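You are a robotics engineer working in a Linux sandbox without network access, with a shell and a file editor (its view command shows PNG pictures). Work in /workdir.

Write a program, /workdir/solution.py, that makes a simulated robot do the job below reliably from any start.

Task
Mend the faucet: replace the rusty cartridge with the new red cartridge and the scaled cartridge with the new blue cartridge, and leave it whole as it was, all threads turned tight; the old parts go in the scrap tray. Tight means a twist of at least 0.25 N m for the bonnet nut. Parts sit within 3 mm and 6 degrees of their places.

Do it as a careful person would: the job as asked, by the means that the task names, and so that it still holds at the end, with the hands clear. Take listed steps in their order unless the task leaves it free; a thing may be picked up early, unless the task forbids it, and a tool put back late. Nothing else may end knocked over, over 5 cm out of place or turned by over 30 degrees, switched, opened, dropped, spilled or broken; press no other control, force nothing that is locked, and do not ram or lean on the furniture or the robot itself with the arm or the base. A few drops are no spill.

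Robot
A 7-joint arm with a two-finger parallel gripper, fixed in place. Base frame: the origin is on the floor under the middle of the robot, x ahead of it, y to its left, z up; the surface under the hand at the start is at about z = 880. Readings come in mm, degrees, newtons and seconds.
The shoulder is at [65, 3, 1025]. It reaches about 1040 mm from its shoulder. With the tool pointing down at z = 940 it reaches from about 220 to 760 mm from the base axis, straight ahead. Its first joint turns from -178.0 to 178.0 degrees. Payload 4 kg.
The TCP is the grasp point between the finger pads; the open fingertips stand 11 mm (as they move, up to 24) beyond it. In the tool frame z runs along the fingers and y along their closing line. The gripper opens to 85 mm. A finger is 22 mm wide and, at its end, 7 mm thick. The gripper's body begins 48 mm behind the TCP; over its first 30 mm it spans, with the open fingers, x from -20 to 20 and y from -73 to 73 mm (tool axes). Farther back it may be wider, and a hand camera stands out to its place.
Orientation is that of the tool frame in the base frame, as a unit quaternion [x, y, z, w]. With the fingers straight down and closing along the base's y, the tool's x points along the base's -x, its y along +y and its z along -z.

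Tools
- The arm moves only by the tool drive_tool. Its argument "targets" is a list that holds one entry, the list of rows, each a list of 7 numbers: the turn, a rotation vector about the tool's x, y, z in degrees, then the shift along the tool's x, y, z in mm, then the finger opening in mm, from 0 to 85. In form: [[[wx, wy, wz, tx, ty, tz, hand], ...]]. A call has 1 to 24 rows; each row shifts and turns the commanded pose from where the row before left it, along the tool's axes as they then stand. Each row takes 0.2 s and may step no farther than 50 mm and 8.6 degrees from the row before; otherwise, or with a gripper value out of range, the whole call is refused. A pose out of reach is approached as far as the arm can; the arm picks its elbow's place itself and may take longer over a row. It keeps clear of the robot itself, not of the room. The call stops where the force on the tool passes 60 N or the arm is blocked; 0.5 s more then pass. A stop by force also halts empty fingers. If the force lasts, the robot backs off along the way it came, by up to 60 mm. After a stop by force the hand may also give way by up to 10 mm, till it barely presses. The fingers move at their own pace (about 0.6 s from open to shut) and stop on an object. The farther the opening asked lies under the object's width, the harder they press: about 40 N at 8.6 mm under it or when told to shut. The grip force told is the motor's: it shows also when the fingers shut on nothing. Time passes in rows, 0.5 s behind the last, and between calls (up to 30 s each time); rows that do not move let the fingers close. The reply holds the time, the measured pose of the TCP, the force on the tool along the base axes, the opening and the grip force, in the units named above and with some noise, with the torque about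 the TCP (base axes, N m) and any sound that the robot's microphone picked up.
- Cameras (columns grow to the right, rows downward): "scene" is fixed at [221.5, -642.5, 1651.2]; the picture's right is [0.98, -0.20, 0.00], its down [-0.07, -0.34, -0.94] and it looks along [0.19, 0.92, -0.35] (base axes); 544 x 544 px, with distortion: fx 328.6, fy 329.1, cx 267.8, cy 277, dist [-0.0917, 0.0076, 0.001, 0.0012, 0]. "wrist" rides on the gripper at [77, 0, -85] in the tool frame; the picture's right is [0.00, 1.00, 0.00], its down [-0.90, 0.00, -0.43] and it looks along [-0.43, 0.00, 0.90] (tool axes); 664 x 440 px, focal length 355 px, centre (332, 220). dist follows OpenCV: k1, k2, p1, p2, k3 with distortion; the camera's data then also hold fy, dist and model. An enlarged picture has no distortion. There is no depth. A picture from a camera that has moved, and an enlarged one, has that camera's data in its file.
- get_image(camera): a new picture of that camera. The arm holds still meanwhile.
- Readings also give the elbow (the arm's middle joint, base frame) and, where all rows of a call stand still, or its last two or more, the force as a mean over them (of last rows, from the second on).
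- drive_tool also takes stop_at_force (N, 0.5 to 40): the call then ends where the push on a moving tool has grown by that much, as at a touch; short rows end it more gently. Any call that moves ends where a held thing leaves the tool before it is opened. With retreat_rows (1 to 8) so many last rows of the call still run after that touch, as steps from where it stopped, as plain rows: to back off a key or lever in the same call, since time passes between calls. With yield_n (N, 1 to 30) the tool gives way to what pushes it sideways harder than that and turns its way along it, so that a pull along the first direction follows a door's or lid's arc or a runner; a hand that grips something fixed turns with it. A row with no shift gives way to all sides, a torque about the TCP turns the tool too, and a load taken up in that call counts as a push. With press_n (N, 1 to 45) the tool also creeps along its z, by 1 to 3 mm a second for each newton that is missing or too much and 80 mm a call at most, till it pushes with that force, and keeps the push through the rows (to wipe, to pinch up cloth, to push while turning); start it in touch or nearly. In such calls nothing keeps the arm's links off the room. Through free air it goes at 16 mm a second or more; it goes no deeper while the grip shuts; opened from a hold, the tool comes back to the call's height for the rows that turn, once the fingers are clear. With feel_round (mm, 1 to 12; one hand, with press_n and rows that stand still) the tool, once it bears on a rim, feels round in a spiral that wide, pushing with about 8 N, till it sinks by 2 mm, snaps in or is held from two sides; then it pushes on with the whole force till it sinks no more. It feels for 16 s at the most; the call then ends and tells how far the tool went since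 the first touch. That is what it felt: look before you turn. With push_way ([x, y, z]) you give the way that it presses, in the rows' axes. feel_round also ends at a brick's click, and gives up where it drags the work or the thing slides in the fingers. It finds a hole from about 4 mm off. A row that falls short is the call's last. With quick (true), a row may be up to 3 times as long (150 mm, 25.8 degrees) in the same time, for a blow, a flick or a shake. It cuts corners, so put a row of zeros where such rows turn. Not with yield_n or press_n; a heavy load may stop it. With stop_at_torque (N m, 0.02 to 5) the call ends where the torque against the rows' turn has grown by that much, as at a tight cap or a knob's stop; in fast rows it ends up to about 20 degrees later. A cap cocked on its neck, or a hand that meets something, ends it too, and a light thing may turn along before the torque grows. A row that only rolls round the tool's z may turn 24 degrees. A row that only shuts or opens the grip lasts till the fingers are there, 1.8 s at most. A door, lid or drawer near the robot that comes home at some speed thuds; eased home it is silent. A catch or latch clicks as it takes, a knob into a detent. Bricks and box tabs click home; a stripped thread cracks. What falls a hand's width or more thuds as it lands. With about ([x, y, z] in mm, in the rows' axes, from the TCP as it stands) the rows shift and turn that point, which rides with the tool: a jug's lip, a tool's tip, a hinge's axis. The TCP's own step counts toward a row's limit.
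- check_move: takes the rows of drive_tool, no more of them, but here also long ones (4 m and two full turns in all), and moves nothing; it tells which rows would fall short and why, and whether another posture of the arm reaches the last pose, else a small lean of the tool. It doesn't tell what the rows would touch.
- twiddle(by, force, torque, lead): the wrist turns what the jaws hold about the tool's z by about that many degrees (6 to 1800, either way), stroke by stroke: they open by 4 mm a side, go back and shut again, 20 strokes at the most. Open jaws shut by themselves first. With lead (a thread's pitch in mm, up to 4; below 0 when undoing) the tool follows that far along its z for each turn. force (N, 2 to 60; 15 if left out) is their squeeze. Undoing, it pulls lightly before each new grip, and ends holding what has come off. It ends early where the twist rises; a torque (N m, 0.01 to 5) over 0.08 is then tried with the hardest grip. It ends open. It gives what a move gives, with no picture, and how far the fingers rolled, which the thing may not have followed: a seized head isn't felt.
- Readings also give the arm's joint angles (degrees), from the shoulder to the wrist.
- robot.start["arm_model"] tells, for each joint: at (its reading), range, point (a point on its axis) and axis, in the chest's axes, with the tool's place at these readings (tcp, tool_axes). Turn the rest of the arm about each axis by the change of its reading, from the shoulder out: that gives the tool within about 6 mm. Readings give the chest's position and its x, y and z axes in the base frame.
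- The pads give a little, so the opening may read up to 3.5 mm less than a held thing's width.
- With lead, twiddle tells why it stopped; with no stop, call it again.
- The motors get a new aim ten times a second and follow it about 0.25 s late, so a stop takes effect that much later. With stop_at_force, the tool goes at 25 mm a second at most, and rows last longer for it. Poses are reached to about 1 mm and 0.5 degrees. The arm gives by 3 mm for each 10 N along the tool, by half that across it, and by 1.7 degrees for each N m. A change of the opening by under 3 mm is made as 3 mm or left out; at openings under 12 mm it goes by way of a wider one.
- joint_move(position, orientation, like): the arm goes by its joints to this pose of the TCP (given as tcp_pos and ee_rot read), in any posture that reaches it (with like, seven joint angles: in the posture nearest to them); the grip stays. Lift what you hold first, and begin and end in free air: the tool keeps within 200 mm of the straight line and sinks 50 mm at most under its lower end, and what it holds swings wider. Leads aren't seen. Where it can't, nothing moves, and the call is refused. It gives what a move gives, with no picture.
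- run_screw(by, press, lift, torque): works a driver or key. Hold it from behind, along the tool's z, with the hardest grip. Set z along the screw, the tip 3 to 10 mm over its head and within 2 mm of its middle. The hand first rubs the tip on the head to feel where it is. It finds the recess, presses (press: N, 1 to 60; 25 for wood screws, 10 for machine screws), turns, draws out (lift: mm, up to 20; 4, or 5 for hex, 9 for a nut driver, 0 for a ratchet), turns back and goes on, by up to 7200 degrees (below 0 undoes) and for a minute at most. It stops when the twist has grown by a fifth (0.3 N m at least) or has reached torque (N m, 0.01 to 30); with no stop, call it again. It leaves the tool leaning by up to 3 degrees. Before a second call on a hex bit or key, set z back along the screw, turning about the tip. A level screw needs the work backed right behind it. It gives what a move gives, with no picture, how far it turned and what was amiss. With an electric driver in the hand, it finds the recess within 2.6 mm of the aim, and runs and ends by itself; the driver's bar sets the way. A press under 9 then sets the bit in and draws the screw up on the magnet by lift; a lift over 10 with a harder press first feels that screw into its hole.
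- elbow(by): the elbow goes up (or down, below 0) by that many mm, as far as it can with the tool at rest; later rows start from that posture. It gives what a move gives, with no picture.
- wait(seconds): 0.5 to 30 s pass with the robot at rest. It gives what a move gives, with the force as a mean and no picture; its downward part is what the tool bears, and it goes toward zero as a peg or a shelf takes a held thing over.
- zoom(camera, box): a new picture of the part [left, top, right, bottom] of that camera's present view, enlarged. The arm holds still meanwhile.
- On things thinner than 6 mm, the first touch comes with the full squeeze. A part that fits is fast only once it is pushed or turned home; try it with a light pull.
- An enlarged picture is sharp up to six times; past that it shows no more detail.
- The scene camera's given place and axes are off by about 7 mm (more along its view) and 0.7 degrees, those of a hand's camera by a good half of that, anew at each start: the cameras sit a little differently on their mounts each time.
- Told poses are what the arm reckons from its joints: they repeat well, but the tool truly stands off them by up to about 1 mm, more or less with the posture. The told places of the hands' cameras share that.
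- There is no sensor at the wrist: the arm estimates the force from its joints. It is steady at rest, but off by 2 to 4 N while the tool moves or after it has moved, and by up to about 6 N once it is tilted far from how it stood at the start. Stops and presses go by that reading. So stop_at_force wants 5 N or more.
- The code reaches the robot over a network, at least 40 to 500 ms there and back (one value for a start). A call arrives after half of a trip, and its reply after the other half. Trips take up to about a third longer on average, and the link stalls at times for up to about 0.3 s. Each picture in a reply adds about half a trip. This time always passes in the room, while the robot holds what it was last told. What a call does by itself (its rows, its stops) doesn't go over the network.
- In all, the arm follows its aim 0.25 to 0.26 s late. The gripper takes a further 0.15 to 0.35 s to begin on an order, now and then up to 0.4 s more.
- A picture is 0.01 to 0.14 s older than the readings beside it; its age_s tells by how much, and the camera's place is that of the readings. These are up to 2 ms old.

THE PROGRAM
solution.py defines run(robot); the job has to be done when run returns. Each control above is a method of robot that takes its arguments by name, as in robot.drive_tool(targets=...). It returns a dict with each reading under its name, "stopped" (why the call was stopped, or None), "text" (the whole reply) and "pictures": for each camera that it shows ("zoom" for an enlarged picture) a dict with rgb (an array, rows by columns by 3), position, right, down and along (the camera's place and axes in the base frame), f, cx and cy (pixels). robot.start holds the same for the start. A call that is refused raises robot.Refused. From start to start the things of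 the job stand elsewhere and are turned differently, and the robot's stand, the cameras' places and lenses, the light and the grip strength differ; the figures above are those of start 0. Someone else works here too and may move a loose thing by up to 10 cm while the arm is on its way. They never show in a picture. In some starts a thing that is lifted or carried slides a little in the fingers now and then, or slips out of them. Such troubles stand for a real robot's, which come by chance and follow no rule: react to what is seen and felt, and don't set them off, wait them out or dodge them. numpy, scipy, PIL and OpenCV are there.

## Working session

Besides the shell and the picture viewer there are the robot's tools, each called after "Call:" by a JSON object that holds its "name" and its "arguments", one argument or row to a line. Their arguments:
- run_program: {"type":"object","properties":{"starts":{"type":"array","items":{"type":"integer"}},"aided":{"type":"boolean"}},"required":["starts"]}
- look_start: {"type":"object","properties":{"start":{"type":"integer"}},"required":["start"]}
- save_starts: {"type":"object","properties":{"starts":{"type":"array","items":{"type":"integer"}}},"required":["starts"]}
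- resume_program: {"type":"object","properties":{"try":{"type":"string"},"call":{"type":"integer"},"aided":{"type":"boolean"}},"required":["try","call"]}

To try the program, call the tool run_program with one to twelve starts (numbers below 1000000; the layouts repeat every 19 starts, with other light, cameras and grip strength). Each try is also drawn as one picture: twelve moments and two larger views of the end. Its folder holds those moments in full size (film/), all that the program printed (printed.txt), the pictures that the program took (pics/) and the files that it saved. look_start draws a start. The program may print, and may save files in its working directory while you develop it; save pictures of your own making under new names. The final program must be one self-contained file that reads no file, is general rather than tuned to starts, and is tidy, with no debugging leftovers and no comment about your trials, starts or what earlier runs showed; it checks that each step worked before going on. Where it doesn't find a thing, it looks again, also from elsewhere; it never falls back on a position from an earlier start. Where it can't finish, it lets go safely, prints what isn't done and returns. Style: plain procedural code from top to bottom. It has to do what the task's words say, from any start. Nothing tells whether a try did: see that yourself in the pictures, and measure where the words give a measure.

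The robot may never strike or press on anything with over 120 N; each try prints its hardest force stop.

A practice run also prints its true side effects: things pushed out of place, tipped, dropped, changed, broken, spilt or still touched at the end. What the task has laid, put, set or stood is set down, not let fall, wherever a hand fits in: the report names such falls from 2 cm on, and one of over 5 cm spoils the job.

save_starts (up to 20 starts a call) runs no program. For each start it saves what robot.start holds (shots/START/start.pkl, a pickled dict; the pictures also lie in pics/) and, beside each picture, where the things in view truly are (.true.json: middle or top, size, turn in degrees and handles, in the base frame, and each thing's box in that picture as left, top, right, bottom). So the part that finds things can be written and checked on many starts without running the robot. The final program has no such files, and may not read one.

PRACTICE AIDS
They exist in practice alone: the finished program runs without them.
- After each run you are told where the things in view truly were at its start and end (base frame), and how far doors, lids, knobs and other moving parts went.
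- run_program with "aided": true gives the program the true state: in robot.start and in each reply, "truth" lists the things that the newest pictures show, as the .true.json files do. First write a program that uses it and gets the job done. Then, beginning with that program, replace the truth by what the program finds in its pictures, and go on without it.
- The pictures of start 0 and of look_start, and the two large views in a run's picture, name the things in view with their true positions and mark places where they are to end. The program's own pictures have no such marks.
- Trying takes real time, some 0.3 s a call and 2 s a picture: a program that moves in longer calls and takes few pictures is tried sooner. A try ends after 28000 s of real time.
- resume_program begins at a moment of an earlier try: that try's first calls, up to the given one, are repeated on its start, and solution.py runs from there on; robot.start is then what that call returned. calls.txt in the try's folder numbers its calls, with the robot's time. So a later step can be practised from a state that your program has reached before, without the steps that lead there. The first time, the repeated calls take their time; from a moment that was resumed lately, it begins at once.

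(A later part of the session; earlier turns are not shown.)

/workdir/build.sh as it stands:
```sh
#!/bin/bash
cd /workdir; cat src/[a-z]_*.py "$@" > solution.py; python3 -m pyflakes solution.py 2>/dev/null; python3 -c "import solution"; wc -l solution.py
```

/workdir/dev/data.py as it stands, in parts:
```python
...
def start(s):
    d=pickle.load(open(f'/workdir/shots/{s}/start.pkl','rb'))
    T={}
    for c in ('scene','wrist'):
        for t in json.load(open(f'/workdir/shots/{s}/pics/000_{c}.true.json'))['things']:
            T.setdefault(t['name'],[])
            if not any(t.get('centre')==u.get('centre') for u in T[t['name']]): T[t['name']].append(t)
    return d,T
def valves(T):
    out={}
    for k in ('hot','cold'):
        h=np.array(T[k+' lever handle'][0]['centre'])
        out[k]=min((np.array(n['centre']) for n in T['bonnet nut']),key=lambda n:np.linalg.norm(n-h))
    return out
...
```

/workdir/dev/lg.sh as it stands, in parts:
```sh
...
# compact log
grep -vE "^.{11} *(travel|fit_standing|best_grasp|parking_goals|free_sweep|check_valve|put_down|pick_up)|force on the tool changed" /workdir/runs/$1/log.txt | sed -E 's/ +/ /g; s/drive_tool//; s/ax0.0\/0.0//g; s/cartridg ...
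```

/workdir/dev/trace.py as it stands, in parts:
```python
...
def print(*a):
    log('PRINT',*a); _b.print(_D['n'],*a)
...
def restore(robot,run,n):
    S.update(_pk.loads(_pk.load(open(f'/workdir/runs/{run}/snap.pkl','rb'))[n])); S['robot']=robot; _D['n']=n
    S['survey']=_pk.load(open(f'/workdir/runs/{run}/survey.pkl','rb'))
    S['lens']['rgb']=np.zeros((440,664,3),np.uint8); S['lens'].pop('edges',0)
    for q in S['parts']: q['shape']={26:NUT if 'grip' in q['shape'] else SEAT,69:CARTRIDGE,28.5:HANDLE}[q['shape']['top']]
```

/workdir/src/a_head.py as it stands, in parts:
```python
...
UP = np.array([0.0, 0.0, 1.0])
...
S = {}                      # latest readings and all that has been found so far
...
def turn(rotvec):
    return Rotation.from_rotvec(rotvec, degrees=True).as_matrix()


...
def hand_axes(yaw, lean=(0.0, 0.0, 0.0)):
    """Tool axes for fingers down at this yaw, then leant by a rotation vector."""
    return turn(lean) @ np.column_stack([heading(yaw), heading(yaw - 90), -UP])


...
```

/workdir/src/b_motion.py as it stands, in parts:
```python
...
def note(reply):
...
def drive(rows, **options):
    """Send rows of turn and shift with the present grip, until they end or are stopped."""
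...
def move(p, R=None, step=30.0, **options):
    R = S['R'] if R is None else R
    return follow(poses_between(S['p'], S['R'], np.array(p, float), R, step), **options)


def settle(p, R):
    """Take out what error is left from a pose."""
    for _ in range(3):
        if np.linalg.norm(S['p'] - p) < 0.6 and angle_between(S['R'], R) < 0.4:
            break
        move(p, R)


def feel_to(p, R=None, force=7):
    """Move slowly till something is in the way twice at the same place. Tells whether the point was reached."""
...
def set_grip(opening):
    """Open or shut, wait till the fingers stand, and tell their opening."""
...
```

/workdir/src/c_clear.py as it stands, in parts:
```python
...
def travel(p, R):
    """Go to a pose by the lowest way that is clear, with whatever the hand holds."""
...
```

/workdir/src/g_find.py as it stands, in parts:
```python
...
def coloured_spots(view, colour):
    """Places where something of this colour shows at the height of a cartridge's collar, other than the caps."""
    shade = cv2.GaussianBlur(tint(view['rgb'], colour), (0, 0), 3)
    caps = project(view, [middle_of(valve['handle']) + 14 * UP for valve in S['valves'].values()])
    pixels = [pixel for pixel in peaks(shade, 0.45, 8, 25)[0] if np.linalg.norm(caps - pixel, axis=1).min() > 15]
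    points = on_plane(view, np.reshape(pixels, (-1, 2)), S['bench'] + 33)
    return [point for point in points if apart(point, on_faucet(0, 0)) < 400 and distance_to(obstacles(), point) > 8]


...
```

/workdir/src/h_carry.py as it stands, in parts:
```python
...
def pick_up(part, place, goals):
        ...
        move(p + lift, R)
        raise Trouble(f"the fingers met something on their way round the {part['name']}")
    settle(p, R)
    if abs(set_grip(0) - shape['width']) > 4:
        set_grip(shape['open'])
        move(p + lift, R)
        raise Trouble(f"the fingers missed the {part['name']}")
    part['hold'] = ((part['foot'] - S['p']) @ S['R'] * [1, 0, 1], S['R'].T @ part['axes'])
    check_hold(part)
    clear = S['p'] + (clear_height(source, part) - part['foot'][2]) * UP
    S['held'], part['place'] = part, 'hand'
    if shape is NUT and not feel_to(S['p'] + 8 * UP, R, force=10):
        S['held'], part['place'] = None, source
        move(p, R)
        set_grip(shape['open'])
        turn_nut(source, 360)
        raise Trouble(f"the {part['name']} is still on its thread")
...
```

```bash
cd /workdir; for s in 1 3 4 5 6 7 8; do echo == $s; grep -E "PRINT|check_hold" runs/023_start$s/log.txt | sed -E 's/ +/ /g; s/check_hold //; s/cartridge/cart/; s/bonnet //; s/\| p .* T/T/' | cut -c1-150; done | head -60
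```

```text
== 1
 102 150 hot handle -> (0.58 [-1.21 0.11 25.92] ax-0.3/0.5) hold [-0.25 -0. 26.1 ] pitch 0.2 T[175.0, -553.0, 1009.0] yaw90.0 tilt0 z[995.0, 1024.0] 
 107 158 hot handle -> (0.71 [-1.02 -0.06 25.37] ax0.4/0.8) hold [-0.25 -0. 26.1 ] pitch 0.2 T[36.0, -521.0, 909.0] yaw30.0 tilt0 z[895.0, 923.0] 
 170 272 hot nut -> (0.66 [ 0.39 0. 23.85] ax90.4/0.0) hold [ 0.56 0. 24.5 ] pitch -0.2 T[175.0, -532.0, 974.0] yaw107.0 tilt0 z[961.0, 987.0] 
 176 283 hot nut -> (0.88 [ 0.37 -0. 23.6 ] ax90.4/0.2) hold [ 0.56 0. 24.5 ] pitch -0.2 T[55.0, -431.0, 906.0] yaw92.0 tilt0 z[892.0, 919.0] 
 204 318 rusty cart -> (0.57 [-1.06 0. 62.56] ax130.4/1.8) hold [-0.6 0. 61.5] pitch 0.1 T[175.0, -532.0, 979.0] yaw90.0 tilt0 z[944.0, 1013.0] 
 209 325 rusty cart -> (0.71 [-1.53 -0. 60.52] ax130.4/0.4) hold [-0.6 0. 61.5] pitch 0.1 T[68.0, -624.0, 959.0] yaw80.0 tilt0 z[924.0, 993.0] 
 240 374 red cart -> (0.65 [-0.32 -0. 60.72] ax149.9/0.3) hold [-0.69 -0. 61.5 ] pitch 0.1 T[114.0, -248.0, 915.0] yaw133.0 tilt0 z[880.0, 949.0] 
 245 382 red cart -> (0.64 [-0.33 0. 60.76] ax149.9/0.3) hold [-0.69 -0. 61.5 ] pitch 0.1 T[174.0, -531.0, 1020.0] yaw94.0 tilt0 z[985.0, 1054.0] 
 272 420 hot nut -> (0.86 [ 0.34 0. 23.78] ax-109.9/0.4) hold [-0.96 0. 25. ] pitch 0.1 T[55.0, -429.0, 893.0] yaw92.0 tilt0 z[880.0, 906.0] 
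 278 429 hot nut -> (0.82 [ 0.25 -0. 23.89] ax-109.9/0.7) hold [-0.96 0. 25. ] pitch 0.1 T[173.0, -531.0, 1041.0] yaw107.0 tilt1 z[1027.0, 1054.0] 
 375 624 hot handle -> (0.73 [-1.48 0.12 25.83] ax166.8/0.8) hold [-0.43 -0. 26. ] pitch 0.1 T[36.0, -521.0, 894.0] yaw30.0 tilt0 z[880.0, 908.0] 
 380 632 hot handle -> (0.64 [-1.79 -0.15 26.92] ax165.5/0.7) hold [-0.43 -0. 26. ] pitch 0.1 T[175.0, -554.0, 1042.0] yaw90.0 tilt0 z[1028.0, 1056.0]
 406 674 cold handle -> (0.63 [-0.72 0.15 26.26] ax-179.4/1.0) hold [ 0.07 -0. 25.7 ] pitch -0.2 T[175.0, -307.0, 1009.0] yaw90.0 tilt0 z[995.0, 1024.
 411 682 cold handle -> (0.70 [-0.19 -0.06 25.15] ax179.7/0.3) hold [ 0.07 -0. 25.7 ] pitch -0.2 T[40.0, -305.0, 909.0] yaw135.0 tilt0 z[894.0, 923.0]
 526 863 cold nut -> (0.65 [-2.22 0. 24.54] ax-70.2/0.9) hold [-0.45 0. 25.4 ] pitch -0.2 T[174.0, -329.0, 974.0] yaw109.0 tilt0 z[961.0, 987.0] 
 532 874 cold nut -> (0.87 [-2.02 0. 24.3 ] ax-70.2/0.3) hold [-0.45 0. 25.4 ] pitch -0.2 T[55.0, -411.0, 907.0] yaw94.0 tilt0 z[894.0, 920.0] 
 561 915 scaled cart -> (0.60 [-0.19 -0. 61.88] ax-130.0/1.2) hold [-0.07 -0. 61. ] pitch 0.3 T[174.0, -328.0, 979.0] yaw90.0 tilt0 z[944.0, 1013.0] 
 566 924 scaled cart -> (0.68 [-0.66 0. 60.31] ax-130.0/0.7) hold [-0.07 -0. 61. ] pitch 0.3 T[139.0, -642.0, 958.0] yaw60.0 tilt0 z[923.0, 993.0] 
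 598 969 blue cart -> (0.75 [ 0.65 0. 61.42] ax-170.0/0.4) hold [ 0.58 0. 61.8 ] pitch 0.3 T[178.0, -234.0, 915.0] yaw-42.0 tilt0 z[880.0, 949.0] 
 603 976 blue cart -> (0.70 [ 0.57 -0. 60.61] ax-170.0/1.2) hold [ 0.58 0. 61.8 ] pitch 0.3 T[174.0, -329.0, 1019.0] yaw-89.0 tilt0 z[984.0, 1054.0] 
 629 1011 cold nut -> (0.88 [ 0.93 -0. 22.58] ax99.7/0.5) hold [-0.16 0. 24.19] pitch -0.1 T[53.0, -411.0, 893.0] yaw94.0 tilt0 z[880.0, 906.0] 
 635 1019 cold nut -> (0.74 [ 0.7 0. 22.77] ax99.7/0.5) hold [-0.16 0. 24.19] pitch -0.1 T[173.0, -329.0, 1040.0] yaw109.0 tilt0 z[1027.0, 1053.0] 
 765 1245 cold handle -> (0.74 [-0.32 0.08 25.89] ax179.9/0.3) hold [-0.22 -0. 26. ] pitch -0.2 T[40.0, -304.0, 894.0] yaw135.0 tilt0 z[880.0, 908.0] 
 770 1252 cold handle -> (0.61 [-0.99 0.32 27.06] ax-179.0/1.0) hold [-0.22 -0. 26. ] pitch -0.2 T[174.0, -307.0, 1041.0] yaw89.0 tilt0 z[1027.0, 1055
 783 1274 PRINT Both carts are replaced and the faucet is whole again.
== 3
 92 159 hot handle -> (0.58 [ 0.05 0.01 26.03] ax-0.2/0.6) hold [ 0.23 -0. 26.1 ] pitch -0.3 T[603.0, 25.0, 1009.0] yaw180.0 tilt0 z[995.0, 1024.0] 
 97 168 hot handle -> (0.67 [-0.47 -0.21 26.49] ax0.7/0.6) hold [ 0.23 -0. 26.1 ] pitch -0.3 T[581.0, -113.0, 909.0] yaw120.0 tilt1 z[894.0, 923.0] 
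 161 290 hot nut -> (0.68 [-0.07 -0. 23.16] ax89.9/0.5) hold [ 0.05 0. 24.1 ] pitch -0.3 T[581.0, 25.0, 974.0] yaw-158.0 tilt0 z[961.0, 988.0] 
 167 301 hot nut -> (0.81 [-0.07 -0. 23.03] ax89.9/0.4) hold [ 0.05 0. 24.1 ] pitch -0.3 T[489.0, -96.0, 906.0] yaw-173.0 tilt1 z[893.0, 919.0] 
 195 339 rusty cart -> (0.49 [-0.23 0. 63.72] ax90.4/2.1) hold [-0.66 0. 62.4 ] pitch 0.2 T[581.0, 25.0, 979.0] yaw180.0 tilt0 z[944.0, 1013.0] 
 200 348 rusty cart -> (0.71 [-0.63 -0. 61.82] ax90.4/0.1) hold [-0.66 0. 62.4 ] pitch 0.2 T[689.0, -57.0, 959.0] yaw-180.0 tilt0 z[924.0, 993.0] 
 227 390 red cart -> (0.73 [-0.01 -0. 61.18] ax-60.4/0.1) hold [ 0.2 -0. 61.3] pitch 0.0 T[261.0, 75.0, 915.0] yaw-14.0 tilt0 z[880.0, 949.0] 
 232 400 red cart -> (0.69 [-0.02 -0. 60.71] ax-60.4/0.4) hold [ 0.2 -0. 61.3] pitch 0.0 T[582.0, 24.0, 1018.0] yaw-2.0 tilt0 z[984.0, 1053.0] 
 261 446 hot nut -> (0.77 [ 0.57 -0. 22.28] ax149.8/0.3) hold [-0.35 -0. 24. ] pitch 0.1 T[491.0, -95.0, 893.0] yaw-174.0 tilt0 z[880.0, 906.0] 
 267 455 hot nut -> (0.79 [ 0.27 -0. 22.5 ] ax149.8/0.4) hold [-0.35 -0. 24. ] pitch 0.1 T[581.0, 24.0, 1041.0] yaw-174.0 tilt0 z[1028.0, 1054.0] 
 350 631 hot handle -> (0.68 [ 0.91 -0.04 24.78] ax0.1/0.2) hold [ 0.03 0. 25.2 ] pitch 0.2 T[581.0, -114.0, 894.0] yaw120.0 tilt0 z[880.0, 908.0] 
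 355 639 hot handle -> (0.61 [-0.16 -0.2 25.76] ax0.7/0.3) hold [ 0.03 0. 25.2 ] pitch 0.2 T[604.0, 25.0, 1041.0] yaw-180.0 tilt0 z[1027.0, 1055.0] 
 379 680 cold handle -> (0.68 [ 0.3 -0.02 25.22] ax180.0/0.4) hold [ 0.18 -0. 25.9 ] pitch 0.1 T[357.0, 25.0, 1009.0] yaw-180.0 tilt0 z[995.0, 1024.0]
 384 688 cold handle -> (0.64 [-0.36 -0.06 26.07] ax179.7/0.6) hold [ 0.18 -0. 25.9 ] pitch 0.1 T[364.0, -110.0, 908.0] yaw-135.0 tilt0 z[894.0, 923.0
 494 877 cold nut -> (0.69 [-0.04 -0. 24.19] ax-70.0/1.1) hold [-0.3 -0. 24.8] pitch -0.1 T[378.0, 25.0, 974.0] yaw-160.0 tilt0 z[961.0, 987.0] 
 500 888 cold nut -> (0.83 [-0.17 0. 24.13] ax-70.0/0.2) hold [-0.3 -0. 24.8] pitch -0.1 T[460.0, -95.0, 906.0] yaw-175.0 tilt0 z[893.0, 919.0] 
 520 919 scaled cart -> (0.53 [ 0.11 0. 62.31] ax-90.0/1.1) hold [ 0.24 -0. 61.7 ] pitch -0.1 T[378.0, 25.0, 979.0] yaw-180.0 tilt0 z[944.0, 1013.0] 
 525 929 scaled cart -> (0.70 [-0.27 -0. 61.21] ax-90.0/0.3) hold [ 0.24 -0. 61.7 ] pitch -0.1 T[718.0, 9.0, 958.0] yaw-160.0 tilt0 z[923.0, 992.0] 
 555 976 blue cart -> (0.75 [-0.2 -0. 60.96] ax-29.7/0.2) hold [-0.35 -0. 61.4 ] pitch 0.0 T[240.0, 140.0, 915.0] yaw-11.0 tilt0 z[880.0, 949.0] 
 560 984 blue cart -> (0.73 [-0.32 -0. 60.8 ] ax-29.7/0.5) hold [-0.35 -0. 61.4 ] pitch 0.0 T[379.0, 26.0, 1019.0] yaw-4.0 tilt0 z[985.0, 1054.0] 
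 588 1024 cold nut -> (0.80 [ 0.29 0. 23.11] ax-120.1/0.3) hold [-0.68 -0. 24.5 ] pitch -0.1 T[460.0, -95.0, 893.0] yaw-176.0 tilt0 z[880.0, 906.0] 
 594 1033 cold nut -> (0.82 [ 0.34 0. 23.11] ax-120.1/0.2) hold [-0.68 -0. 24.5 ] pitch -0.1 T[378.0, 25.0, 1040.0] yaw-161.0 tilt0 z[1027.0, 1054.0] 
 710 1257 cold handle -> (0.65 [-0.04 0.01 26.95] ax179.4/0.4) hold [ 0.17 -0. 26.3 ] pitch 0.0 T[365.0, -110.0, 894.0] yaw-135.0 tilt0 z[880.0, 908.0
 715 1265 cold handle -> (0.66 [ 0.3 0.06 26.09] ax179.8/0.5) hold [ 0.17 -0. 26.3 ] pitch 0.0 T[356.0, 24.0, 1041.0] yaw180.0 tilt0 z[1027.0, 1055.0]
 727 1284 PRINT Both carts are replaced and the faucet is whole again.
== 4
 94 126 hot handle -> (0.56 [-1.97 0.04 26.57] ax-0.4/1.9) hold [ 0.33 -0. 25.7 ] pitch -0.1 T[550.0, -303.0, 1009.0] yaw135.0 tilt0 z[995.0, 1024.0] 
 99 134 hot handle -> (0.70 [-0.83 -0.02 26.03] ax-0.1/0.5) hold [ 0.33 -0. 25.7 ] pitch -0.1 T[449.0, -394.0, 909.0] yaw90.0 tilt0 z[894.0, 923.0] 
 172 258 hot nut -> (0.66 [-0.26 -0. 24.24] ax89.9/0.3) hold [-0.08 -0. 24.8 ] pitch -0.2 T[535.0, -287.0, 974.0] yaw154.0 tilt0 z[961.0, 987.0] 
 178 268 hot nut -> (0.82 [-0.23 0. 24.04] ax89.9/0.3) hold [-0.08 -0. 24.8 ] pitch -0.2 T[393.0, -315.0, 907.0] yaw139.0 tilt0 z[894.0, 920.0] 
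 206 300 rusty cart -> (0.49 [ 0.26 0. 62.98] ax89.9/2.3) hold [ 0.66 -0. 61.1 ] pitch -0.3 T[535.0, -287.0, 979.0] yaw135.0 tilt0 z[944.0, 1013.0] 
 211 306 rusty cart -> (0.68 [-0.25 -0. 60.99] ax89.9/0.2) hold [ 0.66 -0. 61.1 ] pitch -0.3 T[623.0, -356.0, 958.0] yaw140.0 tilt0 z[924.0, 993.0] 
 238 342 red cart -> (0.66 [-0.6 -0. 60.62] ax-129.9/0.5) hold [-0.18 0. 61.2 ] pitch 0.3 T[334.0, -56.0, 915.0] yaw-166.0 tilt0 z[880.0, 949.0] 
```

View /workdir/runs/023_start9/film.png

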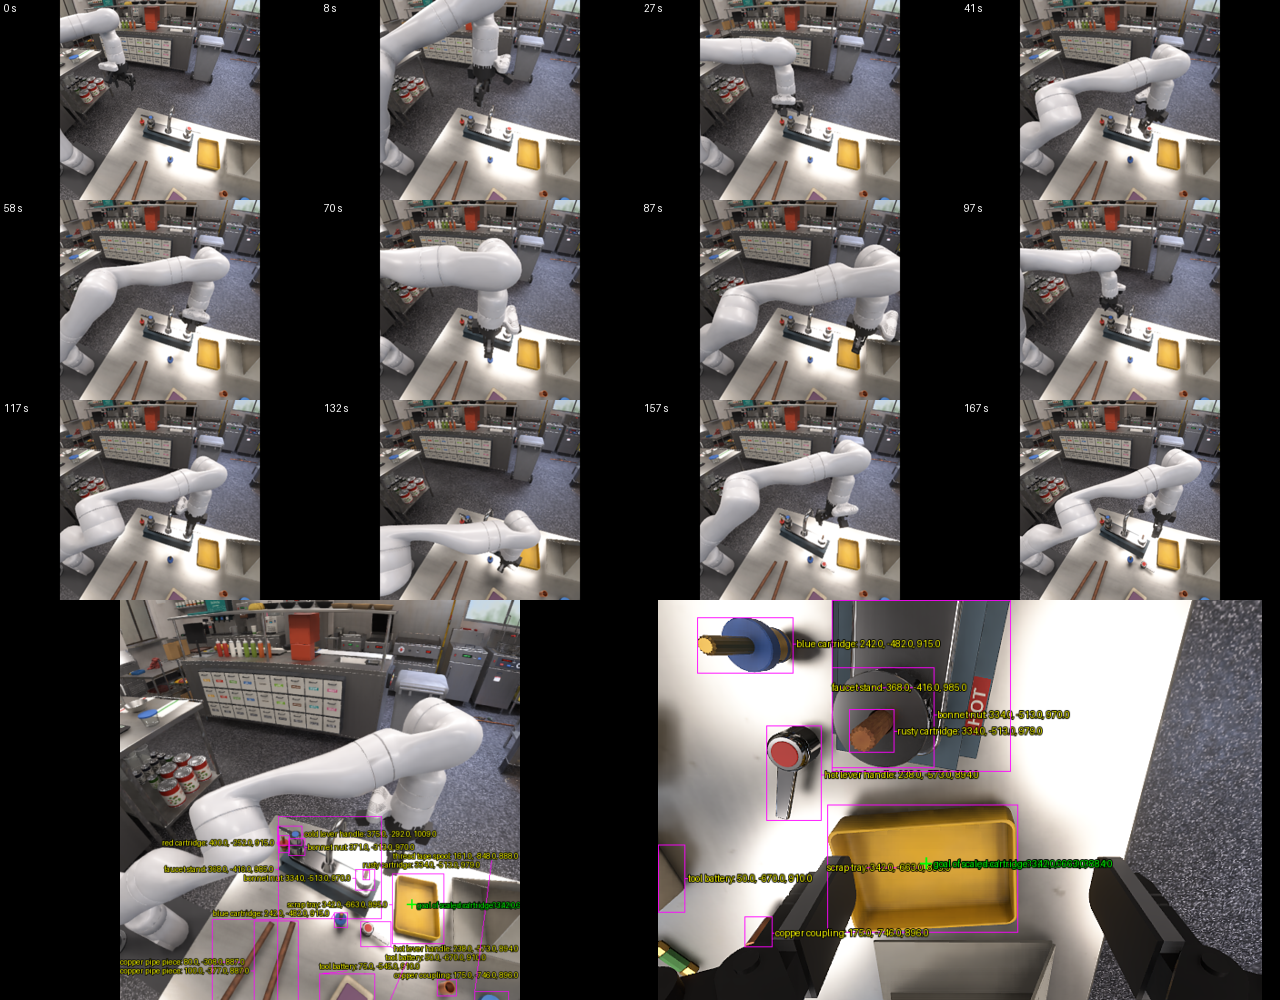

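```bash
cd /workdir; cat dev/x4.py | head -20; cat > dev/x5.py <<'E'
def _run(robot):
    restore(robot,'023_start9',94); note(robot.start) if 'tcp_pos' in robot.start else None
    S['held']=None
    z0=S['p'][2]
    for k in range(14):
        r=drive([[0,0,0,0,0,-2]]*1)
        _b.print(k,r['tcp_pos'],r['force'],r['wrist_torque'],r['stopped'],_re.findall('heard.*',r['text']))
        if r['stopped']: _b.print(r['text'])
        if 'pop' in r['text']: break
E
./build.sh dev/trace.py dev/x5.py; awk '$1>=375 && $1<=400' runs/023_start1/log.txt | cut -c1-250; grep -h "pop" runs/023_start*/log.txt | cut -c1-160
```

```text
def _run(robot):
    restore(robot,'020_start0',52)
    h=S['valves']['cold']['handle']; m=middle_of(h)
    for yaw,lean in ((-90,45),(-90,25),(-45,45)):
        R=hand_axes(yaw)@turn([0,-lean,0]); back=R@[np.sin(np.radians(40)),0,-np.cos(np.radians(40))]
        p=m+200*back-R@np.array([77,0,-85.])
        log('side',yaw,p,reachable(p,R),room(obstacles(),hand_points(85),[(p,R)]),(p+hand_points(85)@R.T)[:,2].min())
        travel(p,R); look_closely(m,25); look_closely(m+[-25,0,-10],45)
1355 solution.py
 375   624      check_hold hot handle -> (0.73 [-1.48  0.12 25.83] ax166.8/0.8) hold [-0.43 -0.   26.  ] pitch 0.1 | p [  56.04 -510.19  905.42] ax16.0/0.3 T[36.0, -521.0, 894.0] yaw30.0 tilt0 z[880.0, 908.0] 
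 376   626    put_down hot handle hot (([ 175.27 -531.63  994.7 ] -90.01))
 379   632      travel [ 175.35 -531.26 1052.7 ] ax76.2/0.1 -> None err 0.9 j [-106.   53.  -83.   58.   54.  104.  122.] drift -32 
 380   632      check_hold hot handle -> (0.64 [-1.79 -0.15 26.92] ax165.5/0.7) hold [-0.43 -0.   26.  ] pitch 0.1 | p [ 175.55 -531.22 1053.47] ax76.5/0.7 T[175.0, -554.0, 1042.0] yaw90.0 tilt0 z[1028.0, 1056.0] 
 381   634      travel [ 175.35 -531.26 1052.7 ] ax76.2/0.1 -> None err 0.4 j [-105.   53.  -82.   58.   55.  104.  122.] drift -32 
 383   638      > drive_tool {'stop_at_force': 7} stop: stopped in row 10: the force on the tool changed by as much as was ask [] [ 174.6 -531.  1022.1] F [-1.4 -1.   1. ] Tz 0.15 w 28.9 
 384   639      > drive_tool {'stop_at_force': 7} stop: stopped in row 2: the force on the tool changed by as much as was aske [] [ 174.7 -530.9 1022.1] F [-1.2 -0.1  0.7] Tz 0.09 w 28.9 
 384   639      feel_to [ 175.35 -531.26 1015.7 ] ax76.2/0.1 -> False at [ 174.7 -530.9 1022.1] F [-1.2 -0.1  0.7] 
 385   642      > drive_tool {'press_n': 20} stop:  [] [ 174.8 -530.8 1021.9] F [-3.   0.6 18.8] Tz 0.08 w 28.9 
 386   645      > drive_tool {'press_n': 32} stop:  [] [ 174.7 -530.6 1016.9] F [-1.8  2.  28.9] Tz 0.18 w 28.4 
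 387   647      > drive_tool {'press_n': 45} stop:  [] [ 174.6 -531.  1006.2] F [-4.4  0.4 43.5] Tz 0.22 w 28.1 
 391   653    check_valve hot
 393   655      travel [ 168.65 -556.35 1064.87] ax75.0/0.0 -> None err 0.9 j [-102.   53.  -79.   49.   55.  106.  127.] drift -27 
 394   655      fit_standing {} {} [ 175.27 -531.63  994.7 ] ax-90.0/0.0 10 -> (0.68 [ 174.85 -532.27  994.7 ] ax-100.4/0.0)  
 394   655      sight hot handle 10 -> ([ 174.85 -532.27  994.7 ] ax-100.4/0.0) T[171.0, -553.0, 1011.0] yaw80.0 tilt0 z[997.0, 1025.0] 
 394   655  bring cold handle bench
 394   655    parking_goals cold handle [ 175.31 -328.4   994.7 ]
 396   660      travel [ 111.7  -389.35 1105.28] ax0.0/0.0 -> None err 0.7 j [-132.   28.  -80.   82.   28.   93.   55.] drift -28 
 397   660    parking_goals -> [189]  
 397   660    check_valve cold
 398   662      travel [ 150.59 -335.03 1064.87] ax15.0/0.0 -> None err 1.0 j [-135.   27.  -88.   96.   27.   84.   59.] drift -31 
 399   662      fit_standing {} {} [ 175.31 -328.4   994.7 ] ax90.0/0.0 10 -> (0.74 [ 174.7  -328.65  994.7 ] ax90.2/0.0)  
 399   662      sight cold handle 10 -> ([ 174.7  -328.65  994.7 ] ax90.2/0.0) T[175.0, -307.0, 1009.0] yaw90.0 tilt0 z[995.0, 1024.0] 
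 399   662    pick_up cold handle bench [189]
 399   662      best_grasp cold handle bench [189] -> ([ 175.31 -328.4  1020.7 ] ax-89.8/0.0 [ 0.   0.  40.5])  
 400   666      travel [ 175.31 -328.4  1061.2 ] ax-89.8/0.0 -> None err 0.4 j [-118.   12.  -57.   96.   10.   78.  -30.] drift -11 
 103   153      > drive_tool {} stop:  ['heard: pop'] [ 174.7 -531.6 1053.7] F [-0.2 -0.2 -1.3] Tz -0.06 w 28.4 
 407   676      > drive_tool {} stop:  ['heard: pop'] [ 174.7 -328.4 1052.8] F [ 0.7 -0.3 -1.3] Tz -0.16 w 28.4 
  93   162      > drive_tool {} stop:  ['heard: pop'] [ 581.9   24.8 1053.3] F [ 2.2 -0.5 -2.3] Tz -0.14 w 28.4 
 380   683      > drive_tool {} stop:  ['heard: pop'] [ 377.6   24.9 1053.3] F [ 2.7 -2.2 -3.6] Tz -0.09 w 28.4 
  95   129      > drive_tool {} stop:  ['heard: pop'] [ 534.5 -287.1 1053.4] F [ 0.1 -0.9 -1.7] Tz 0.03 w 28.4 
 401   604      > drive_tool {} stop:  ['heard: pop'] [ 391.4 -143.6 1053.1] F [ 0.7 -0.4 -1.1] Tz -0.01 w 28.4 
 104   138      > drive_tool {} stop:  ['heard: pop'] [ 582.1  224.9 1051.9] F [ 1.3  1.  -3. ] Tz -0.04 w 28.5 
 421   589      > drive_tool {} stop:  ['heard: pop'] [ 379.3  225.3 1052.2] F [ 0.4  0.8 -4.6] Tz -0.15 w 28.5 
  99   143      > drive_tool {} stop:  ['heard: pop'] [ 535.2 -215.4 1054.5] F [ 0.6  1.4 -1.9] Tz -0.19 w 28.3 
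 413   625      > drive_tool {} stop:  ['heard: pop'] [ 391.3  -71.4 1053.5] F [-1.   0.7 -1.3] Tz -0.15 w 28.3 
  97   167      > drive_tool {} stop:  ['heard: pop'] [ 531.4  275.7 1054.2] F [-0.6 -0.8  0.6] Tz 0.01 w 28.3 
 398   711      > drive_tool {} stop:  ['heard: pop'] [ 327.8  275.2 1053.2] F [ 0.9  0.1 -1.3] Tz -0.18 w 28.3 
  80   120      > drive_tool {} stop:  ['heard: pop'] [ 582.3  124.6 1054.1] F [-1.4  0.  -1.7] Tz 0.02 w 28.5 
 380   586      > drive_tool {} stop:  ['heard: pop'] [ 379.6  124.6 1052.7] F [-0.5  0.9 -2.8] Tz -0.05 w 28.5 
  99   131      > drive_tool {} stop:  ['heard: pop'] [ 244.  -549.3 1064.5] F [-0.7  1.3 -1.1] Tz -0.01 w 28.4 
```

Call:
{"name": "resume_program", "arguments": {
  "try": "023_start9",
  "call": 94,
  "aided": true
}}

```text
start 9: the program ran to its end; ended at 135 s after 14 calls; force stops 0; side effects: faucet handle0 is still touched; picture: runs/024_start9/film.png
truly, at the start (base frame, mm): red cartridge middle [400.0, -252.0, 915.0], turned -135.0 degrees; blue cartridge middle [242.0, -482.0, 915.0], turned 17.0 degrees; bonnet nut middle [375.0, -532.0, 970.0], turned 90.0 degrees; hot lever handle middle [375.0, -553.0, 1009.0], turned 90.0 degrees; bonnet nut middle [375.0, -328.0, 970.0], turned 90.0 degrees; cold lever handle middle [375.0, -307.0, 1009.0], turned 90.0 degrees; faucet scrap top [342.0, -663.0, 884.0], turned 95.0 degrees; faucet stand middle [390.0, -430.0, 985.0], turned 90.0 degrees
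truly, at the end (base frame, mm): red cartridge middle [400.0, -252.0, 915.0], turned -135.0 degrees; blue cartridge middle [242.0, -482.0, 915.0], turned 17.0 degrees; bonnet nut middle [375.0, -532.0, 970.0], turned 90.0 degrees; hot lever handle middle [375.0, -553.0, 1009.0], turned 90.0 degrees; bonnet nut middle [375.0, -328.0, 970.0], turned 90.0 degrees; cold lever handle middle [375.0, -307.0, 1009.0], turned 90.0 degrees; faucet scrap top [342.0, -663.0, 884.0], turned 95.0 degrees; faucet stand middle [390.0, -430.0, 985.0], turned 90.0 degrees; scrap tray middle [342.0, -663.0, 895.0], turned 95.0 degrees; copper coupling middle [175.0, -746.0, 896.0], turned -65.0 degrees; tool battery middle [75.0, -545.0, 910.0], turned -107.0 degrees; copper pipe piece middle [100.0, -377.0, 887.0], turned 4.0 degrees; tool battery middle [50.0, -670.0, 910.0], turned -81.0 degrees; copper pipe piece middle [80.0, -308.0, 887.0], turned -7.0 degrees; thread tape spool middle [161.0, -848.0, 888.0], turned -27.0 degrees; faucet leaflet middle [374.0, -977.0, 1013.0], turned 90.0 degrees
0 [374.2, -531.8, 1021.0] [-0.5, 2.9, -2.8] [-0.32, -0.19, -0.24] None []
1 [374.2, -531.8, 1021.0] [-1.0, 3.5, -8.3] [-0.29, -0.22, -0.25] None []
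2 [374.2, -531.8, 1021.0] [-1.7, 4.7, -12.8] [-0.34, -0.2, -0.24] None []
3 [374.2, -531.8, 1021.0] [-1.7, 4.8, -15.8] [-0.34, -0.21, -0.25] None []
4 [374.2, -531.8, 1021.0] [-2.2, 5.4, -18.2] [-0.46, -0.27, -0.21] None []
5 [374.3, -531.9, 1021.0] [-1.8, 5.2, -19.2] [-0.48, -0.27, -0.24] None []
6 [374.3, -531.9, 1021.0] [-1.6, 4.9, -19.1] [-0.48, -0.28, -0.26] None []
7 [374.3, -531.9, 1021.0] [-1.7, 4.8, -19.0] [-0.5, -0.28, -0.24] None []
8 [374.3, -531.9, 1021.0] [-2.1, 5.1, -19.0] [-0.5, -0.32, -0.25] None []
9 [374.3, -532.0, 1021.0] [-2.5, 5.6, -18.9] [-0.49, -0.35, -0.23] None []
10 [374.3, -532.0, 1021.0] [-2.1, 5.9, -18.5] [-0.5, -0.26, -0.24] None []
11 [374.3, -532.0, 1021.0] [-2.5, 5.1, -18.6] [-0.51, -0.33, -0.23] None []
12 [374.3, -532.1, 1021.0] [-2.6, 5.4, -18.5] [-0.5, -0.34, -0.24] None []
13 [374.3, -532.1, 1021.1] [-3.1, 6.0, -18.4] [-0.51, -0.38, -0.22] None []
```

```bash
cd /workdir; cat > dev/x5.py <<'E'
def _run(robot):
    restore(robot,'023_start9',94); note(robot.start) if 'tcp_pos' in robot.start else None
    S['held']=None
    for f in (15,22,28,34,40,45):
        r=drive([[0]*6]*8,press_n=f,push_way=[0,0,-1])
        _b.print(f,r['tcp_pos'],r['force'],r['wrist_torque'],r['grip_width'],r['grasp_force'],r['stopped'],_re.findall('heard.*',r['text']))
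        if 'pop' in r['text']: _b.print(r['text']); break
E
./build.sh dev/trace.py dev/x5.py; grep -H "press_n': [234]" runs/02[23]_start*/log.txt | sed -E 's/ +/ /g; s/runs.//; s/.log.txt//; s/drive_tool//' | cut -c1-160
```

```text
1353 solution.py
022_start0: 362 558 >  {'press_n': 20} stop: [] [ 531.5 175. 1022. ] F [ 2.3 -0.2 17.9] Tz 0.05 w 28.3 
022_start0: 363 560 >  {'press_n': 32} stop: ['heard: snap'] [ 531. 174.5 1020.3] F [-0.8 -2.5 30.8] Tz 0.01 w 28.3 
022_start2: 349 517 >  {'press_n': 20} stop: ['heard: snap'] [ 570.5 -181.3 1021.1] F [-0.8 -0.7 18.5] Tz -0.02 w 28.4 
022_start2: 737 1052 >  {'press_n': 20} stop: [] [ 426.3 -38.3 1022.9] F [-1.8 -1.8 18. ] Tz -0.04 w 28.4 
022_start2: 738 1055 >  {'press_n': 32} stop: ['heard: snap'] [ 426.4 -38.8 1022. ] F [-2.2 -4.5 29.2] Tz -0.03 w 28.4 
023_start1: 385 642 >  {'press_n': 20} stop: [] [ 174.8 -530.8 1021.9] F [-3. 0.6 18.8] Tz 0.08 w 28.9 
023_start1: 386 645 >  {'press_n': 32} stop: [] [ 174.7 -530.6 1016.9] F [-1.8 2. 28.9] Tz 0.18 w 28.4 
023_start1: 387 647 >  {'press_n': 45} stop: [] [ 174.6 -531. 1006.2] F [-4.4 0.4 43.5] Tz 0.22 w 28.1 
023_start1: 775 1262 >  {'press_n': 20} stop: [] [ 173.9 -328.6 1022.3] F [-2.1 3.4 20.2] Tz 0.12 w 28.4 
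023_start1: 776 1264 >  {'press_n': 32} stop: [] [ 173.9 -328.6 1022.1] F [-3.3 5.5 30.3] Tz 0.12 w 28.4 
023_start1: 777 1267 >  {'press_n': 45} stop: ['heard: snap'] [ 173.9 -330. 1009.9] F [-3.2 2.4 32.6] Tz 0.16 w 28.4 
023_start3: 359 649 >  {'press_n': 20} stop: [] [ 580.6 25.6 1021.7] F [-5. -2.2 18.9] Tz -0.11 w 28.4 
023_start3: 360 652 >  {'press_n': 32} stop: ['heard: snap'] [ 580.4 25.6 1020.4] F [-8.5 -2.4 28.9] Tz -0.08 w 28.4 
023_start3: 720 1275 >  {'press_n': 20} stop: ['heard: snap'] [ 377.3 25.4 1021.6] F [-2. -4.9 18.5] Tz 0.25 w 28.4 
023_start4: 376 573 >  {'press_n': 20} stop: [] [ 535.3 -287. 1022.5] F [-2.6 -2.4 19.6] Tz -0.02 w 28.7 
023_start4: 377 575 >  {'press_n': 32} stop: ['heard: snap'] [ 535.1 -287.4 1006.5] F [-2.5 -1.3 25.3] Tz -0.02 w 28.4 
023_start4: 741 1102 >  {'press_n': 20} stop: [] [ 391.6 -143.3 1021.9] F [-2.9 -0.6 18.9] Tz -0.07 w 28.4 
023_start4: 742 1105 >  {'press_n': 32} stop: ['heard: snap'] [ 391.5 -143.8 1017. ] F [-5.4 -0.3 30.3] Tz -0.26 w 28.4 
023_start5: 392 553 >  {'press_n': 20} stop: ['heard: snap'] [ 582. 224.8 1019.9] F [-4.9 -2.7 19.1] Tz 0.03 w 28.5 
023_start5: 755 1042 >  {'press_n': 20} stop: ['heard: snap'] [ 378.9 225.1 1019.4] F [-4.3 -3.8 20.7] Tz 0.03 w 28.5 
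023_start6: 387 588 >  {'press_n': 20} stop: [] [ 534.4 -215.4 1022.5] F [-6.7 0.8 18.5] Tz 0.03 w 28.3 
023_start6: 388 591 >  {'press_n': 32} stop: ['heard: snap'] [ 534.3 -215. 1020.2] F [-8.9 1.6 30. ] Tz -0.08 w 28.3 
023_start6: 745 1117 >  {'press_n': 20} stop: [] [ 391. -71.9 1022.3] F [-2.1 -0.2 19.1] Tz 0.07 w 28.3 
023_start6: 746 1120 >  {'press_n': 32} stop: ['heard: snap'] [ 390.8 -72. 1021.4] F [-5.5 -2.1 28.9] Tz -0.11 w 28.3 
023_start7: 376 678 >  {'press_n': 20} stop: ['heard: snap'] [ 531.5 275.2 1021.4] F [-0.3 -0.1 17.1] Tz 0.01 w 28.3 
023_start7: 716 1276 >  {'press_n': 20} stop: [] [ 328. 274.2 1022.2] F [-0.7 -1.9 18. ] Tz -0.05 w 28.3 
023_start7: 717 1279 >  {'press_n': 32} stop: [] [ 328.2 274.3 1020.6] F [-1. -4.6 31.4] Tz -0.07 w 28.3 
023_start7: 718 1282 >  {'press_n': 45} stop: ['heard: snap'] [ 328.2 274.5 1006.3] F [-0.5 -5.2 36.2] Tz -0.05 w 28.3 
023_start8: 358 558 >  {'press_n': 20} stop: [] [ 582.1 125.3 1021.7] F [-5.1 -1.6 19.1] Tz 0.16 w 28.5 
023_start8: 359 560 >  {'press_n': 32} stop: ['heard: snap'] [ 581.7 125.2 1018.9] F [-6.7 -3.1 30.6] Tz 0.21 w 28.5 
023_start8: 722 1086 >  {'press_n': 20} stop: [] [ 378.4 125.2 1022. ] F [-1.5 -3.4 19.6] Tz 0.34 w 28.9 
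023_start8: 723 1089 >  {'press_n': 32} stop: ['heard: snap'] [ 378.8 125.1 1009.3] F [-1.1 -4.9 25. ] Tz 0.42 w 28.9 
```

Call:
{"name": "resume_program", "arguments": {
  "try": "023_start9",
  "call": 94,
  "aided": true
}}

```text
start 9: the program ran to its end; ended at 134 s after 5 calls; force stops 0; side effects: faucet handle0 is still touched; picture: runs/025_start9/film.png
truly, at the start (base frame, mm): red cartridge middle [400.0, -252.0, 915.0], turned -135.0 degrees; blue cartridge middle [242.0, -482.0, 915.0], turned 17.0 degrees; bonnet nut middle [375.0, -532.0, 970.0], turned 90.0 degrees; hot lever handle middle [375.0, -553.0, 1009.0], turned 90.0 degrees; bonnet nut middle [375.0, -328.0, 970.0], turned 90.0 degrees; cold lever handle middle [375.0, -307.0, 1009.0], turned 90.0 degrees; faucet scrap top [342.0, -663.0, 884.0], turned 95.0 degrees; faucet stand middle [390.0, -430.0, 985.0], turned 90.0 degrees
truly, at the end (base frame, mm): blue cartridge middle [242.0, -482.0, 915.0], turned 17.0 degrees; bonnet nut middle [377.0, -533.0, 970.0], turned 91.0 degrees; hot lever handle middle [378.0, -557.0, 1034.0], turned 90.0 degrees; bonnet nut middle [375.0, -329.0, 970.0], turned 90.0 degrees; cold lever handle middle [375.0, -308.0, 1009.0], turned 90.0 degrees; rusty cartridge middle [377.0, -533.0, 979.0], turned 90.0 degrees; faucet scrap top [342.0, -663.0, 884.0], turned 95.0 degrees; faucet stand middle [391.0, -431.0, 985.0], turned 90.0 degrees; scrap tray middle [342.0, -663.0, 895.0], turned 95.0 degrees; copper coupling middle [175.0, -746.0, 896.0], turned -65.0 degrees; tool battery middle [75.0, -545.0, 910.0], turned -107.0 degrees; copper pipe piece middle [100.0, -377.0, 887.0], turned 4.0 degrees; tool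 battery middle [50.0, -670.0, 910.0], turned -81.0 degrees; copper pipe piece middle [80.0, -308.0, 887.0], turned -7.0 degrees; thread tape spool middle [161.0, -848.0, 888.0], turned -27.0 degrees; thirty amp fuse middle [58.0, -791.0, 887.0], turned -58.0 degrees
15 [374.4, -531.8, 1021.0] [-1.8, 4.9, -14.5] [-0.32, -0.18, -0.23] 28.4 53.5 None []
22 [374.5, -531.8, 1021.0] [-1.8, 4.9, -18.9] [-0.53, -0.33, -0.25] 28.4 53.8 None []
28 [374.5, -532.1, 1021.1] [-1.2, 4.4, 0.7] [-0.22, -0.04, -0.19] 28.4 53.9 stopped in row 8: the arm was blocked; the commanded pose is now the measured one []
34 [375.3, -533.0, 1021.3] [-7.8, 8.0, -0.6] [-0.27, -0.58, -0.13] 28.4 53.2 stopped in row 8: the arm was blocked; the commanded pose is now the measured one []
40 [377.0, -535.6, 1043.8] [-1.5, 1.3, -0.6] [-0.21, -0.23, -0.23] 28.4 53.7 None ['heard: pop']
clock: 134.2
tcp_pos: [377.0, -535.6, 1043.8]
ee_rot: [0.706, 0.706, 0.032, -0.047]
force: [-1.5, 1.3, -0.6]
mean force: [-5.05, 7.14, -3.77]
wrist_torque: [-0.21, -0.23, -0.23]
grip_width: 28.4
grasp_force: 53.7
joint angles: [-63.2, 61.1, -40.7, 9.3, 35.0, 117.6, 145.4]
elbow: [218.9, -329.9, 1232.0]
out of reach, approached as far as the arm can: row 4 (row 4: joint 6 at its end (1 is at the shoulder); short by 0.0 mm and 0.0 degrees)
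joints allow a turn about the tool's z of: [320.0, -30.0]
chest position: [0.1, 0.0, 1024.9]
chest axes: [[1.0, 0.0, 0.0], [0.0, 1.0, 0.0], [0.0, 0.0, 1.0]]
heard: pop
stops so far: 2
```

```bash
cd /workdir; cat > dev/x5.py <<'E'
def ramp():
    for f in (15,22,28,34,40):
        r=drive([[0]*6]*6,press_n=f,push_way=[float(x) for x in S['R'][2]])
        _b.print(f,r['tcp_pos'],r['force'],r['wrist_torque'],r['joint angles'],(r['stopped'] or '')[:40],_re.findall('heard.*',r['text']))
        if 'pop' in r['text'] or r['stopped'] or S['p'][2]>z0+6: break
def _run(robot):
    global z0
    restore(robot,'023_start9',84)
    S['held']=None; h=S['valves']['hot']['handle']
    p=h['foot']+24*UP; z0=p[2]
    R=hand_axes(-90)@turn([0,30,0])
    _b.print(R[:,2],p-310*R[:,2])
    S['grip']=46; travel(p+45*UP,R); settle(p+45*UP,R); feel_to(p,R); settle(p,R); set_grip(0); ramp()
    h['place']='hand'; move(p+50*UP); travel(np.array([238,-573,906+20.]),R); move([238,-573,904.5]); set_grip(58); move([238,-573,960])
    h.update(place='bench',foot=np.array([238,-573,880.]))
    n=S['valves']['hot']['nut']; p=n['foot']+24*UP; z0=p[2]
    for pitch in (0,20,40):
        R=hand_axes(-60)@turn([0,pitch,0]); S['grip']=58
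        travel(p+65*UP,R); settle(p+65*UP,R); feel_to(p,R); settle(p,R); set_grip(0); _b.print('pitch',pitch); ramp()
        move(p,R); set_grip(58); move(p+65*UP)
E
./build.sh dev/trace.py dev/x5.py; python3 - <<'E'
import sys; sys.path.insert(0,'/workdir/dev'); import data, numpy as np
for s in range(19):
    for k in (s,s+19,s+38):
        try:
            d,T=data.start(k); v=data.valves(T)
            print(s,v['hot'][:2],v['cold'][:2],round(np.hypot(v['hot'][0]-60,v['hot'][1]))); break
        except Exception as e: pass
E
```

```text
1366 solution.py
0 [532. 175.] [328. 175.] 503
1 [ 175. -532.] [ 175. -328.] 544
2 [ 570. -181.] [427. -38.] 541
3 [582.  25.] [378.  25.] 523
4 [ 535. -287.] [ 391. -144.] 555
5 [582. 225.] [378. 225.] 568
6 [ 535. -217.] [391. -73.] 522
7 [532. 275.] [328. 275.] 546
8 [582. 125.] [378. 125.] 537
9 [ 375. -532.] [ 375. -328.] 618
10 [ 535. -217.] [391. -73.] 522
11 [ 570. -181.] [427. -38.] 541
12 [532. 275.] [328. 275.] 546
13 [ 570. -252.] [ 427. -108.] 569
14 [532. 175.] [328. 175.] 503
15 [582. 175.] [378. 175.] 551
16 [532. 275.] [328. 275.] 546
17 [394. 429.] [250. 285.] 544
18 [582. 325.] [378. 325.] 615
```

Call:
{"name": "resume_program", "arguments": {
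  "try": "023_start9",
  "call": 84,
  "aided": true
}}

```text
start 9: the program ran to its end; ended at 217 s after 72 calls; force stops 0; side effects: none; picture: runs/026_start9/film.png
truly, at the start (base frame, mm): red cartridge middle [400.0, -252.0, 915.0], turned -135.0 degrees; blue cartridge middle [242.0, -482.0, 915.0], turned 17.0 degrees; bonnet nut middle [375.0, -532.0, 970.0], turned 90.0 degrees; hot lever handle middle [375.0, -553.0, 1009.0], turned 90.0 degrees; bonnet nut middle [375.0, -328.0, 970.0], turned 90.0 degrees; cold lever handle middle [375.0, -307.0, 1009.0], turned 90.0 degrees; faucet scrap top [342.0, -663.0, 884.0], turned 95.0 degrees; faucet stand middle [390.0, -430.0, 985.0], turned 90.0 degrees
truly, at the end (base frame, mm): red cartridge middle [400.0, -252.0, 915.0], turned -135.0 degrees; blue cartridge middle [242.0, -482.0, 915.0], turned 17.0 degrees; bonnet nut middle [378.0, -536.0, 970.0], turned 89.0 degrees; hot lever handle middle [239.0, -592.0, 894.0], turned 90.0 degrees; bonnet nut middle [376.0, -332.0, 970.0], turned 91.0 degrees; cold lever handle middle [376.0, -311.0, 1009.0], turned 91.0 degrees; rusty cartridge middle [378.0, -536.0, 979.0], turned 91.0 degrees; faucet scrap top [342.0, -663.0, 884.0], turned 95.0 degrees; faucet stand middle [392.0, -434.0, 985.0], turned 91.0 degrees; scrap tray middle [342.0, -663.0, 895.0], turned 95.0 degrees; copper coupling middle [175.0, -746.0, 896.0], turned -65.0 degrees; tool battery middle [75.0, -545.0, 910.0], turned -107.0 degrees; copper pipe piece middle [100.0, -377.0, 887.0], turned 4.0 degrees; tool battery middle [50.0, -670.0, 910.0], turned -81.0 degrees; copper pipe piece middle [80.0, -308.0, 887.0], turned -7.0 degrees;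 thread tape spool middle [161.0, -848.0, 888.0], turned -27.0 degrees
[ 0.   -0.5  -0.87] [ 374.5  -376.94 1287.87]
15 [374.6, -532.5, 1019.5] [-2.4, -3.5, -13.9] [-0.03, -0.49, 0.0] [-56.8, 28.6, -10.4, 81.7, 31.8, 51.3, -57.4]  []
22 [373.9, -531.4, 1020.7] [-2.0, -4.0, -23.0] [-0.5, -0.66, -0.11] [-56.7, 28.5, -10.3, 81.6, 31.7, 51.5, -57.5]  []
28 [375.5, -530.8, 1063.8] [-1.8, 0.4, -3.4] [-0.15, -0.06, -0.17] [-56.6, 26.6, -10.8, 76.9, 30.1, 57.0, -54.5]  ['heard: pop']
pitch 0
15 [374.0, -531.8, 981.1] [-1.6, 4.1, -15.5] [-0.56, -0.28, -0.09] [-68.3, 48.2, -23.9, 47.9, 17.6, 86.5, -9.6]  []
22 [374.1, -531.9, 981.2] [-1.1, 3.2, -19.0] [-0.68, -0.13, -0.1] [-68.1, 48.5, -23.8, 47.2, 17.5, 87.2, -9.5]  []
28 [374.2, -532.1, 981.3] [0.5, 0.3, -18.8] [-0.74, -0.05, -0.07] [-67.6, 49.8, -23.5, 44.6, 17.4, 89.7, -9.0]  []
34 [373.6, -532.5, 981.7] [-1.5, 1.4, -1.1] [-0.03, 0.12, -0.13] [-66.5, 52.0, -22.1, 39.7, 16.6, 94.2, -7.8] stopped in row 6: the arm was blocked; t []
pitch 20
15 [373.1, -532.2, 981.9] [-0.4, -2.4, -15.9] [-0.43, -0.17, -0.27] [-78.2, 35.6, -33.4, 78.1, 26.9, 53.7, -19.9]  []
22 [373.0, -532.0, 982.3] [0.3, -3.0, -21.1] [-0.44, -0.27, -0.26] [-78.2, 35.7, -33.4, 77.7, 26.8, 54.2, -19.7]  []
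28 [374.0, -528.3, 992.3] [-2.5, 3.9, -23.4] [-0.36, -0.12, -0.23] [-77.6, 35.1, -33.4, 76.7, 26.6, 56.2, -19.3]  []
pitch 40
15 [374.4, -531.7, 981.5] [4.7, 0.1, -14.6] [-0.59, -0.19, -0.25] [-80.3, 27.0, -29.5, 102.8, 48.7, 18.4, -43.9]  []
22 [372.0, -530.3, 984.9] [-2.3, 2.3, -25.8] [-0.5, -0.01, -0.29] [-80.8, 26.5, -30.1, 102.7, 48.2, 19.3, -43.2]  []
28 [372.7, -530.0, 986.2] [-0.5, 4.2, -26.0] [-0.5, 0.09, -0.27] [-81.0, 26.5, -30.6, 102.4, 47.8, 19.8, -42.6]  []
34 [370.4, -526.9, 1000.6] [-2.0, 6.7, -29.3] [-0.7, 0.46, -0.06] [-82.3, 25.5, -33.0, 101.2, 45.5, 23.2, -40.0]  []
```

```bash
cd /workdir; cat > dev/holds.py <<'E'
import sys,glob,pickle,re,numpy as np
np.set_printoptions(precision=1,suppress=True,linewidth=200)
for run in sorted(glob.glob('/workdir/runs/'+sys.argv[1])):
    M=pickle.load(open(run+'/meta.pkl','rb')); out=[]
    last={}
    for n,m in M.items():
        T=m['truth'] or []
        h=m['held']
        if h:
            key='bonnet nut' if 'nut' in h['name'] else h['name'].replace('handle','lever handle')
            c=[t for t in T if t['name']==key]
            if c:
                t=min(c,key=lambda t:np.linalg.norm(np.array(t['centre'])-m['p']))
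                foot=m['p']+m['R']@h['hold'][0]; ax=m['R']@h['hold'][1]
                mid=foot+ax@([21.4,0,14.2] if 'handle' in key else [0,0,13 if 'nut' in key else 34.6])
                d=(np.array(t['centre'])-mid)@m['R']
                if np.abs(d).max()>2.2 or t['tilt']>2: out.append(f"  {n} held {h['name']} d{d} tilt {t['tilt']}")
        for t in T:
            if 'centre' not in t or t['name']=='bonnet nut' or sum(u['name']==t['name'] for u in T)>1 or 'pipe' in t['name'] or 'batter' in t['name']: continue
            c=np.array(t['centre']); k=t['name']
            mine=[q for q in m['parts'] if q['name']==k.replace('lever ','')]
            if mine:
                q=mine[0]
                if q['place'] in('bench','tray') :
                    mid=q['foot']+q['axes']@([21.4,0,14.2] if 'handle' in k else [0,0,34.6])
                    if np.linalg.norm(mid-c)>8 and last.get(k)!=tuple(c): out.append(f"  {n} {k} thought {mid} true {c} tilt {t['tilt']}"); last[k]=tuple(c)
            else:
                if k in last and np.linalg.norm(c-last[k])>2.5: out.append(f'  {n} {k} moved {last[k]} -> {c}')
                if k not in last or np.linalg.norm(c-last[k])>2.5: last[k]=c
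    print(run.split('/')[-1],len(M)); print('\n'.join(out)) if out else 0
E
python3 dev/holds.py '02[23]_*'
```

```text
022_start0 83
022_start2 121
023_start1 106
023_start3 102
  525 held scaled cartridge d[-0.2 -0.4  2.4] tilt 0
023_start4 102
023_start5 110
  254 held red cartridge d[-0.9 -0.3 -2.5] tilt 0
  425 held cold handle d[-1.2  0.7 -2.3] tilt 0
  569 held scaled cartridge d[-0.9  0.8 -2.5] tilt 0
  601 held blue cartridge d[-0.3 -1.2 -2.7] tilt 0
  632 held cold bonnet nut d[ 0.1 -0.1 -2.5] tilt 0
  749 held cold handle d[-0.9  0.7 -2.5] tilt 1
023_start6 104
023_start7 103
023_start8 98
023_start9 36
  102 held hot handle d[-0.8 -1.2 -2.9] tilt 10
  102 faucet stand moved [ 390. -430.  985.] -> [ 368. -416.  985.]
```

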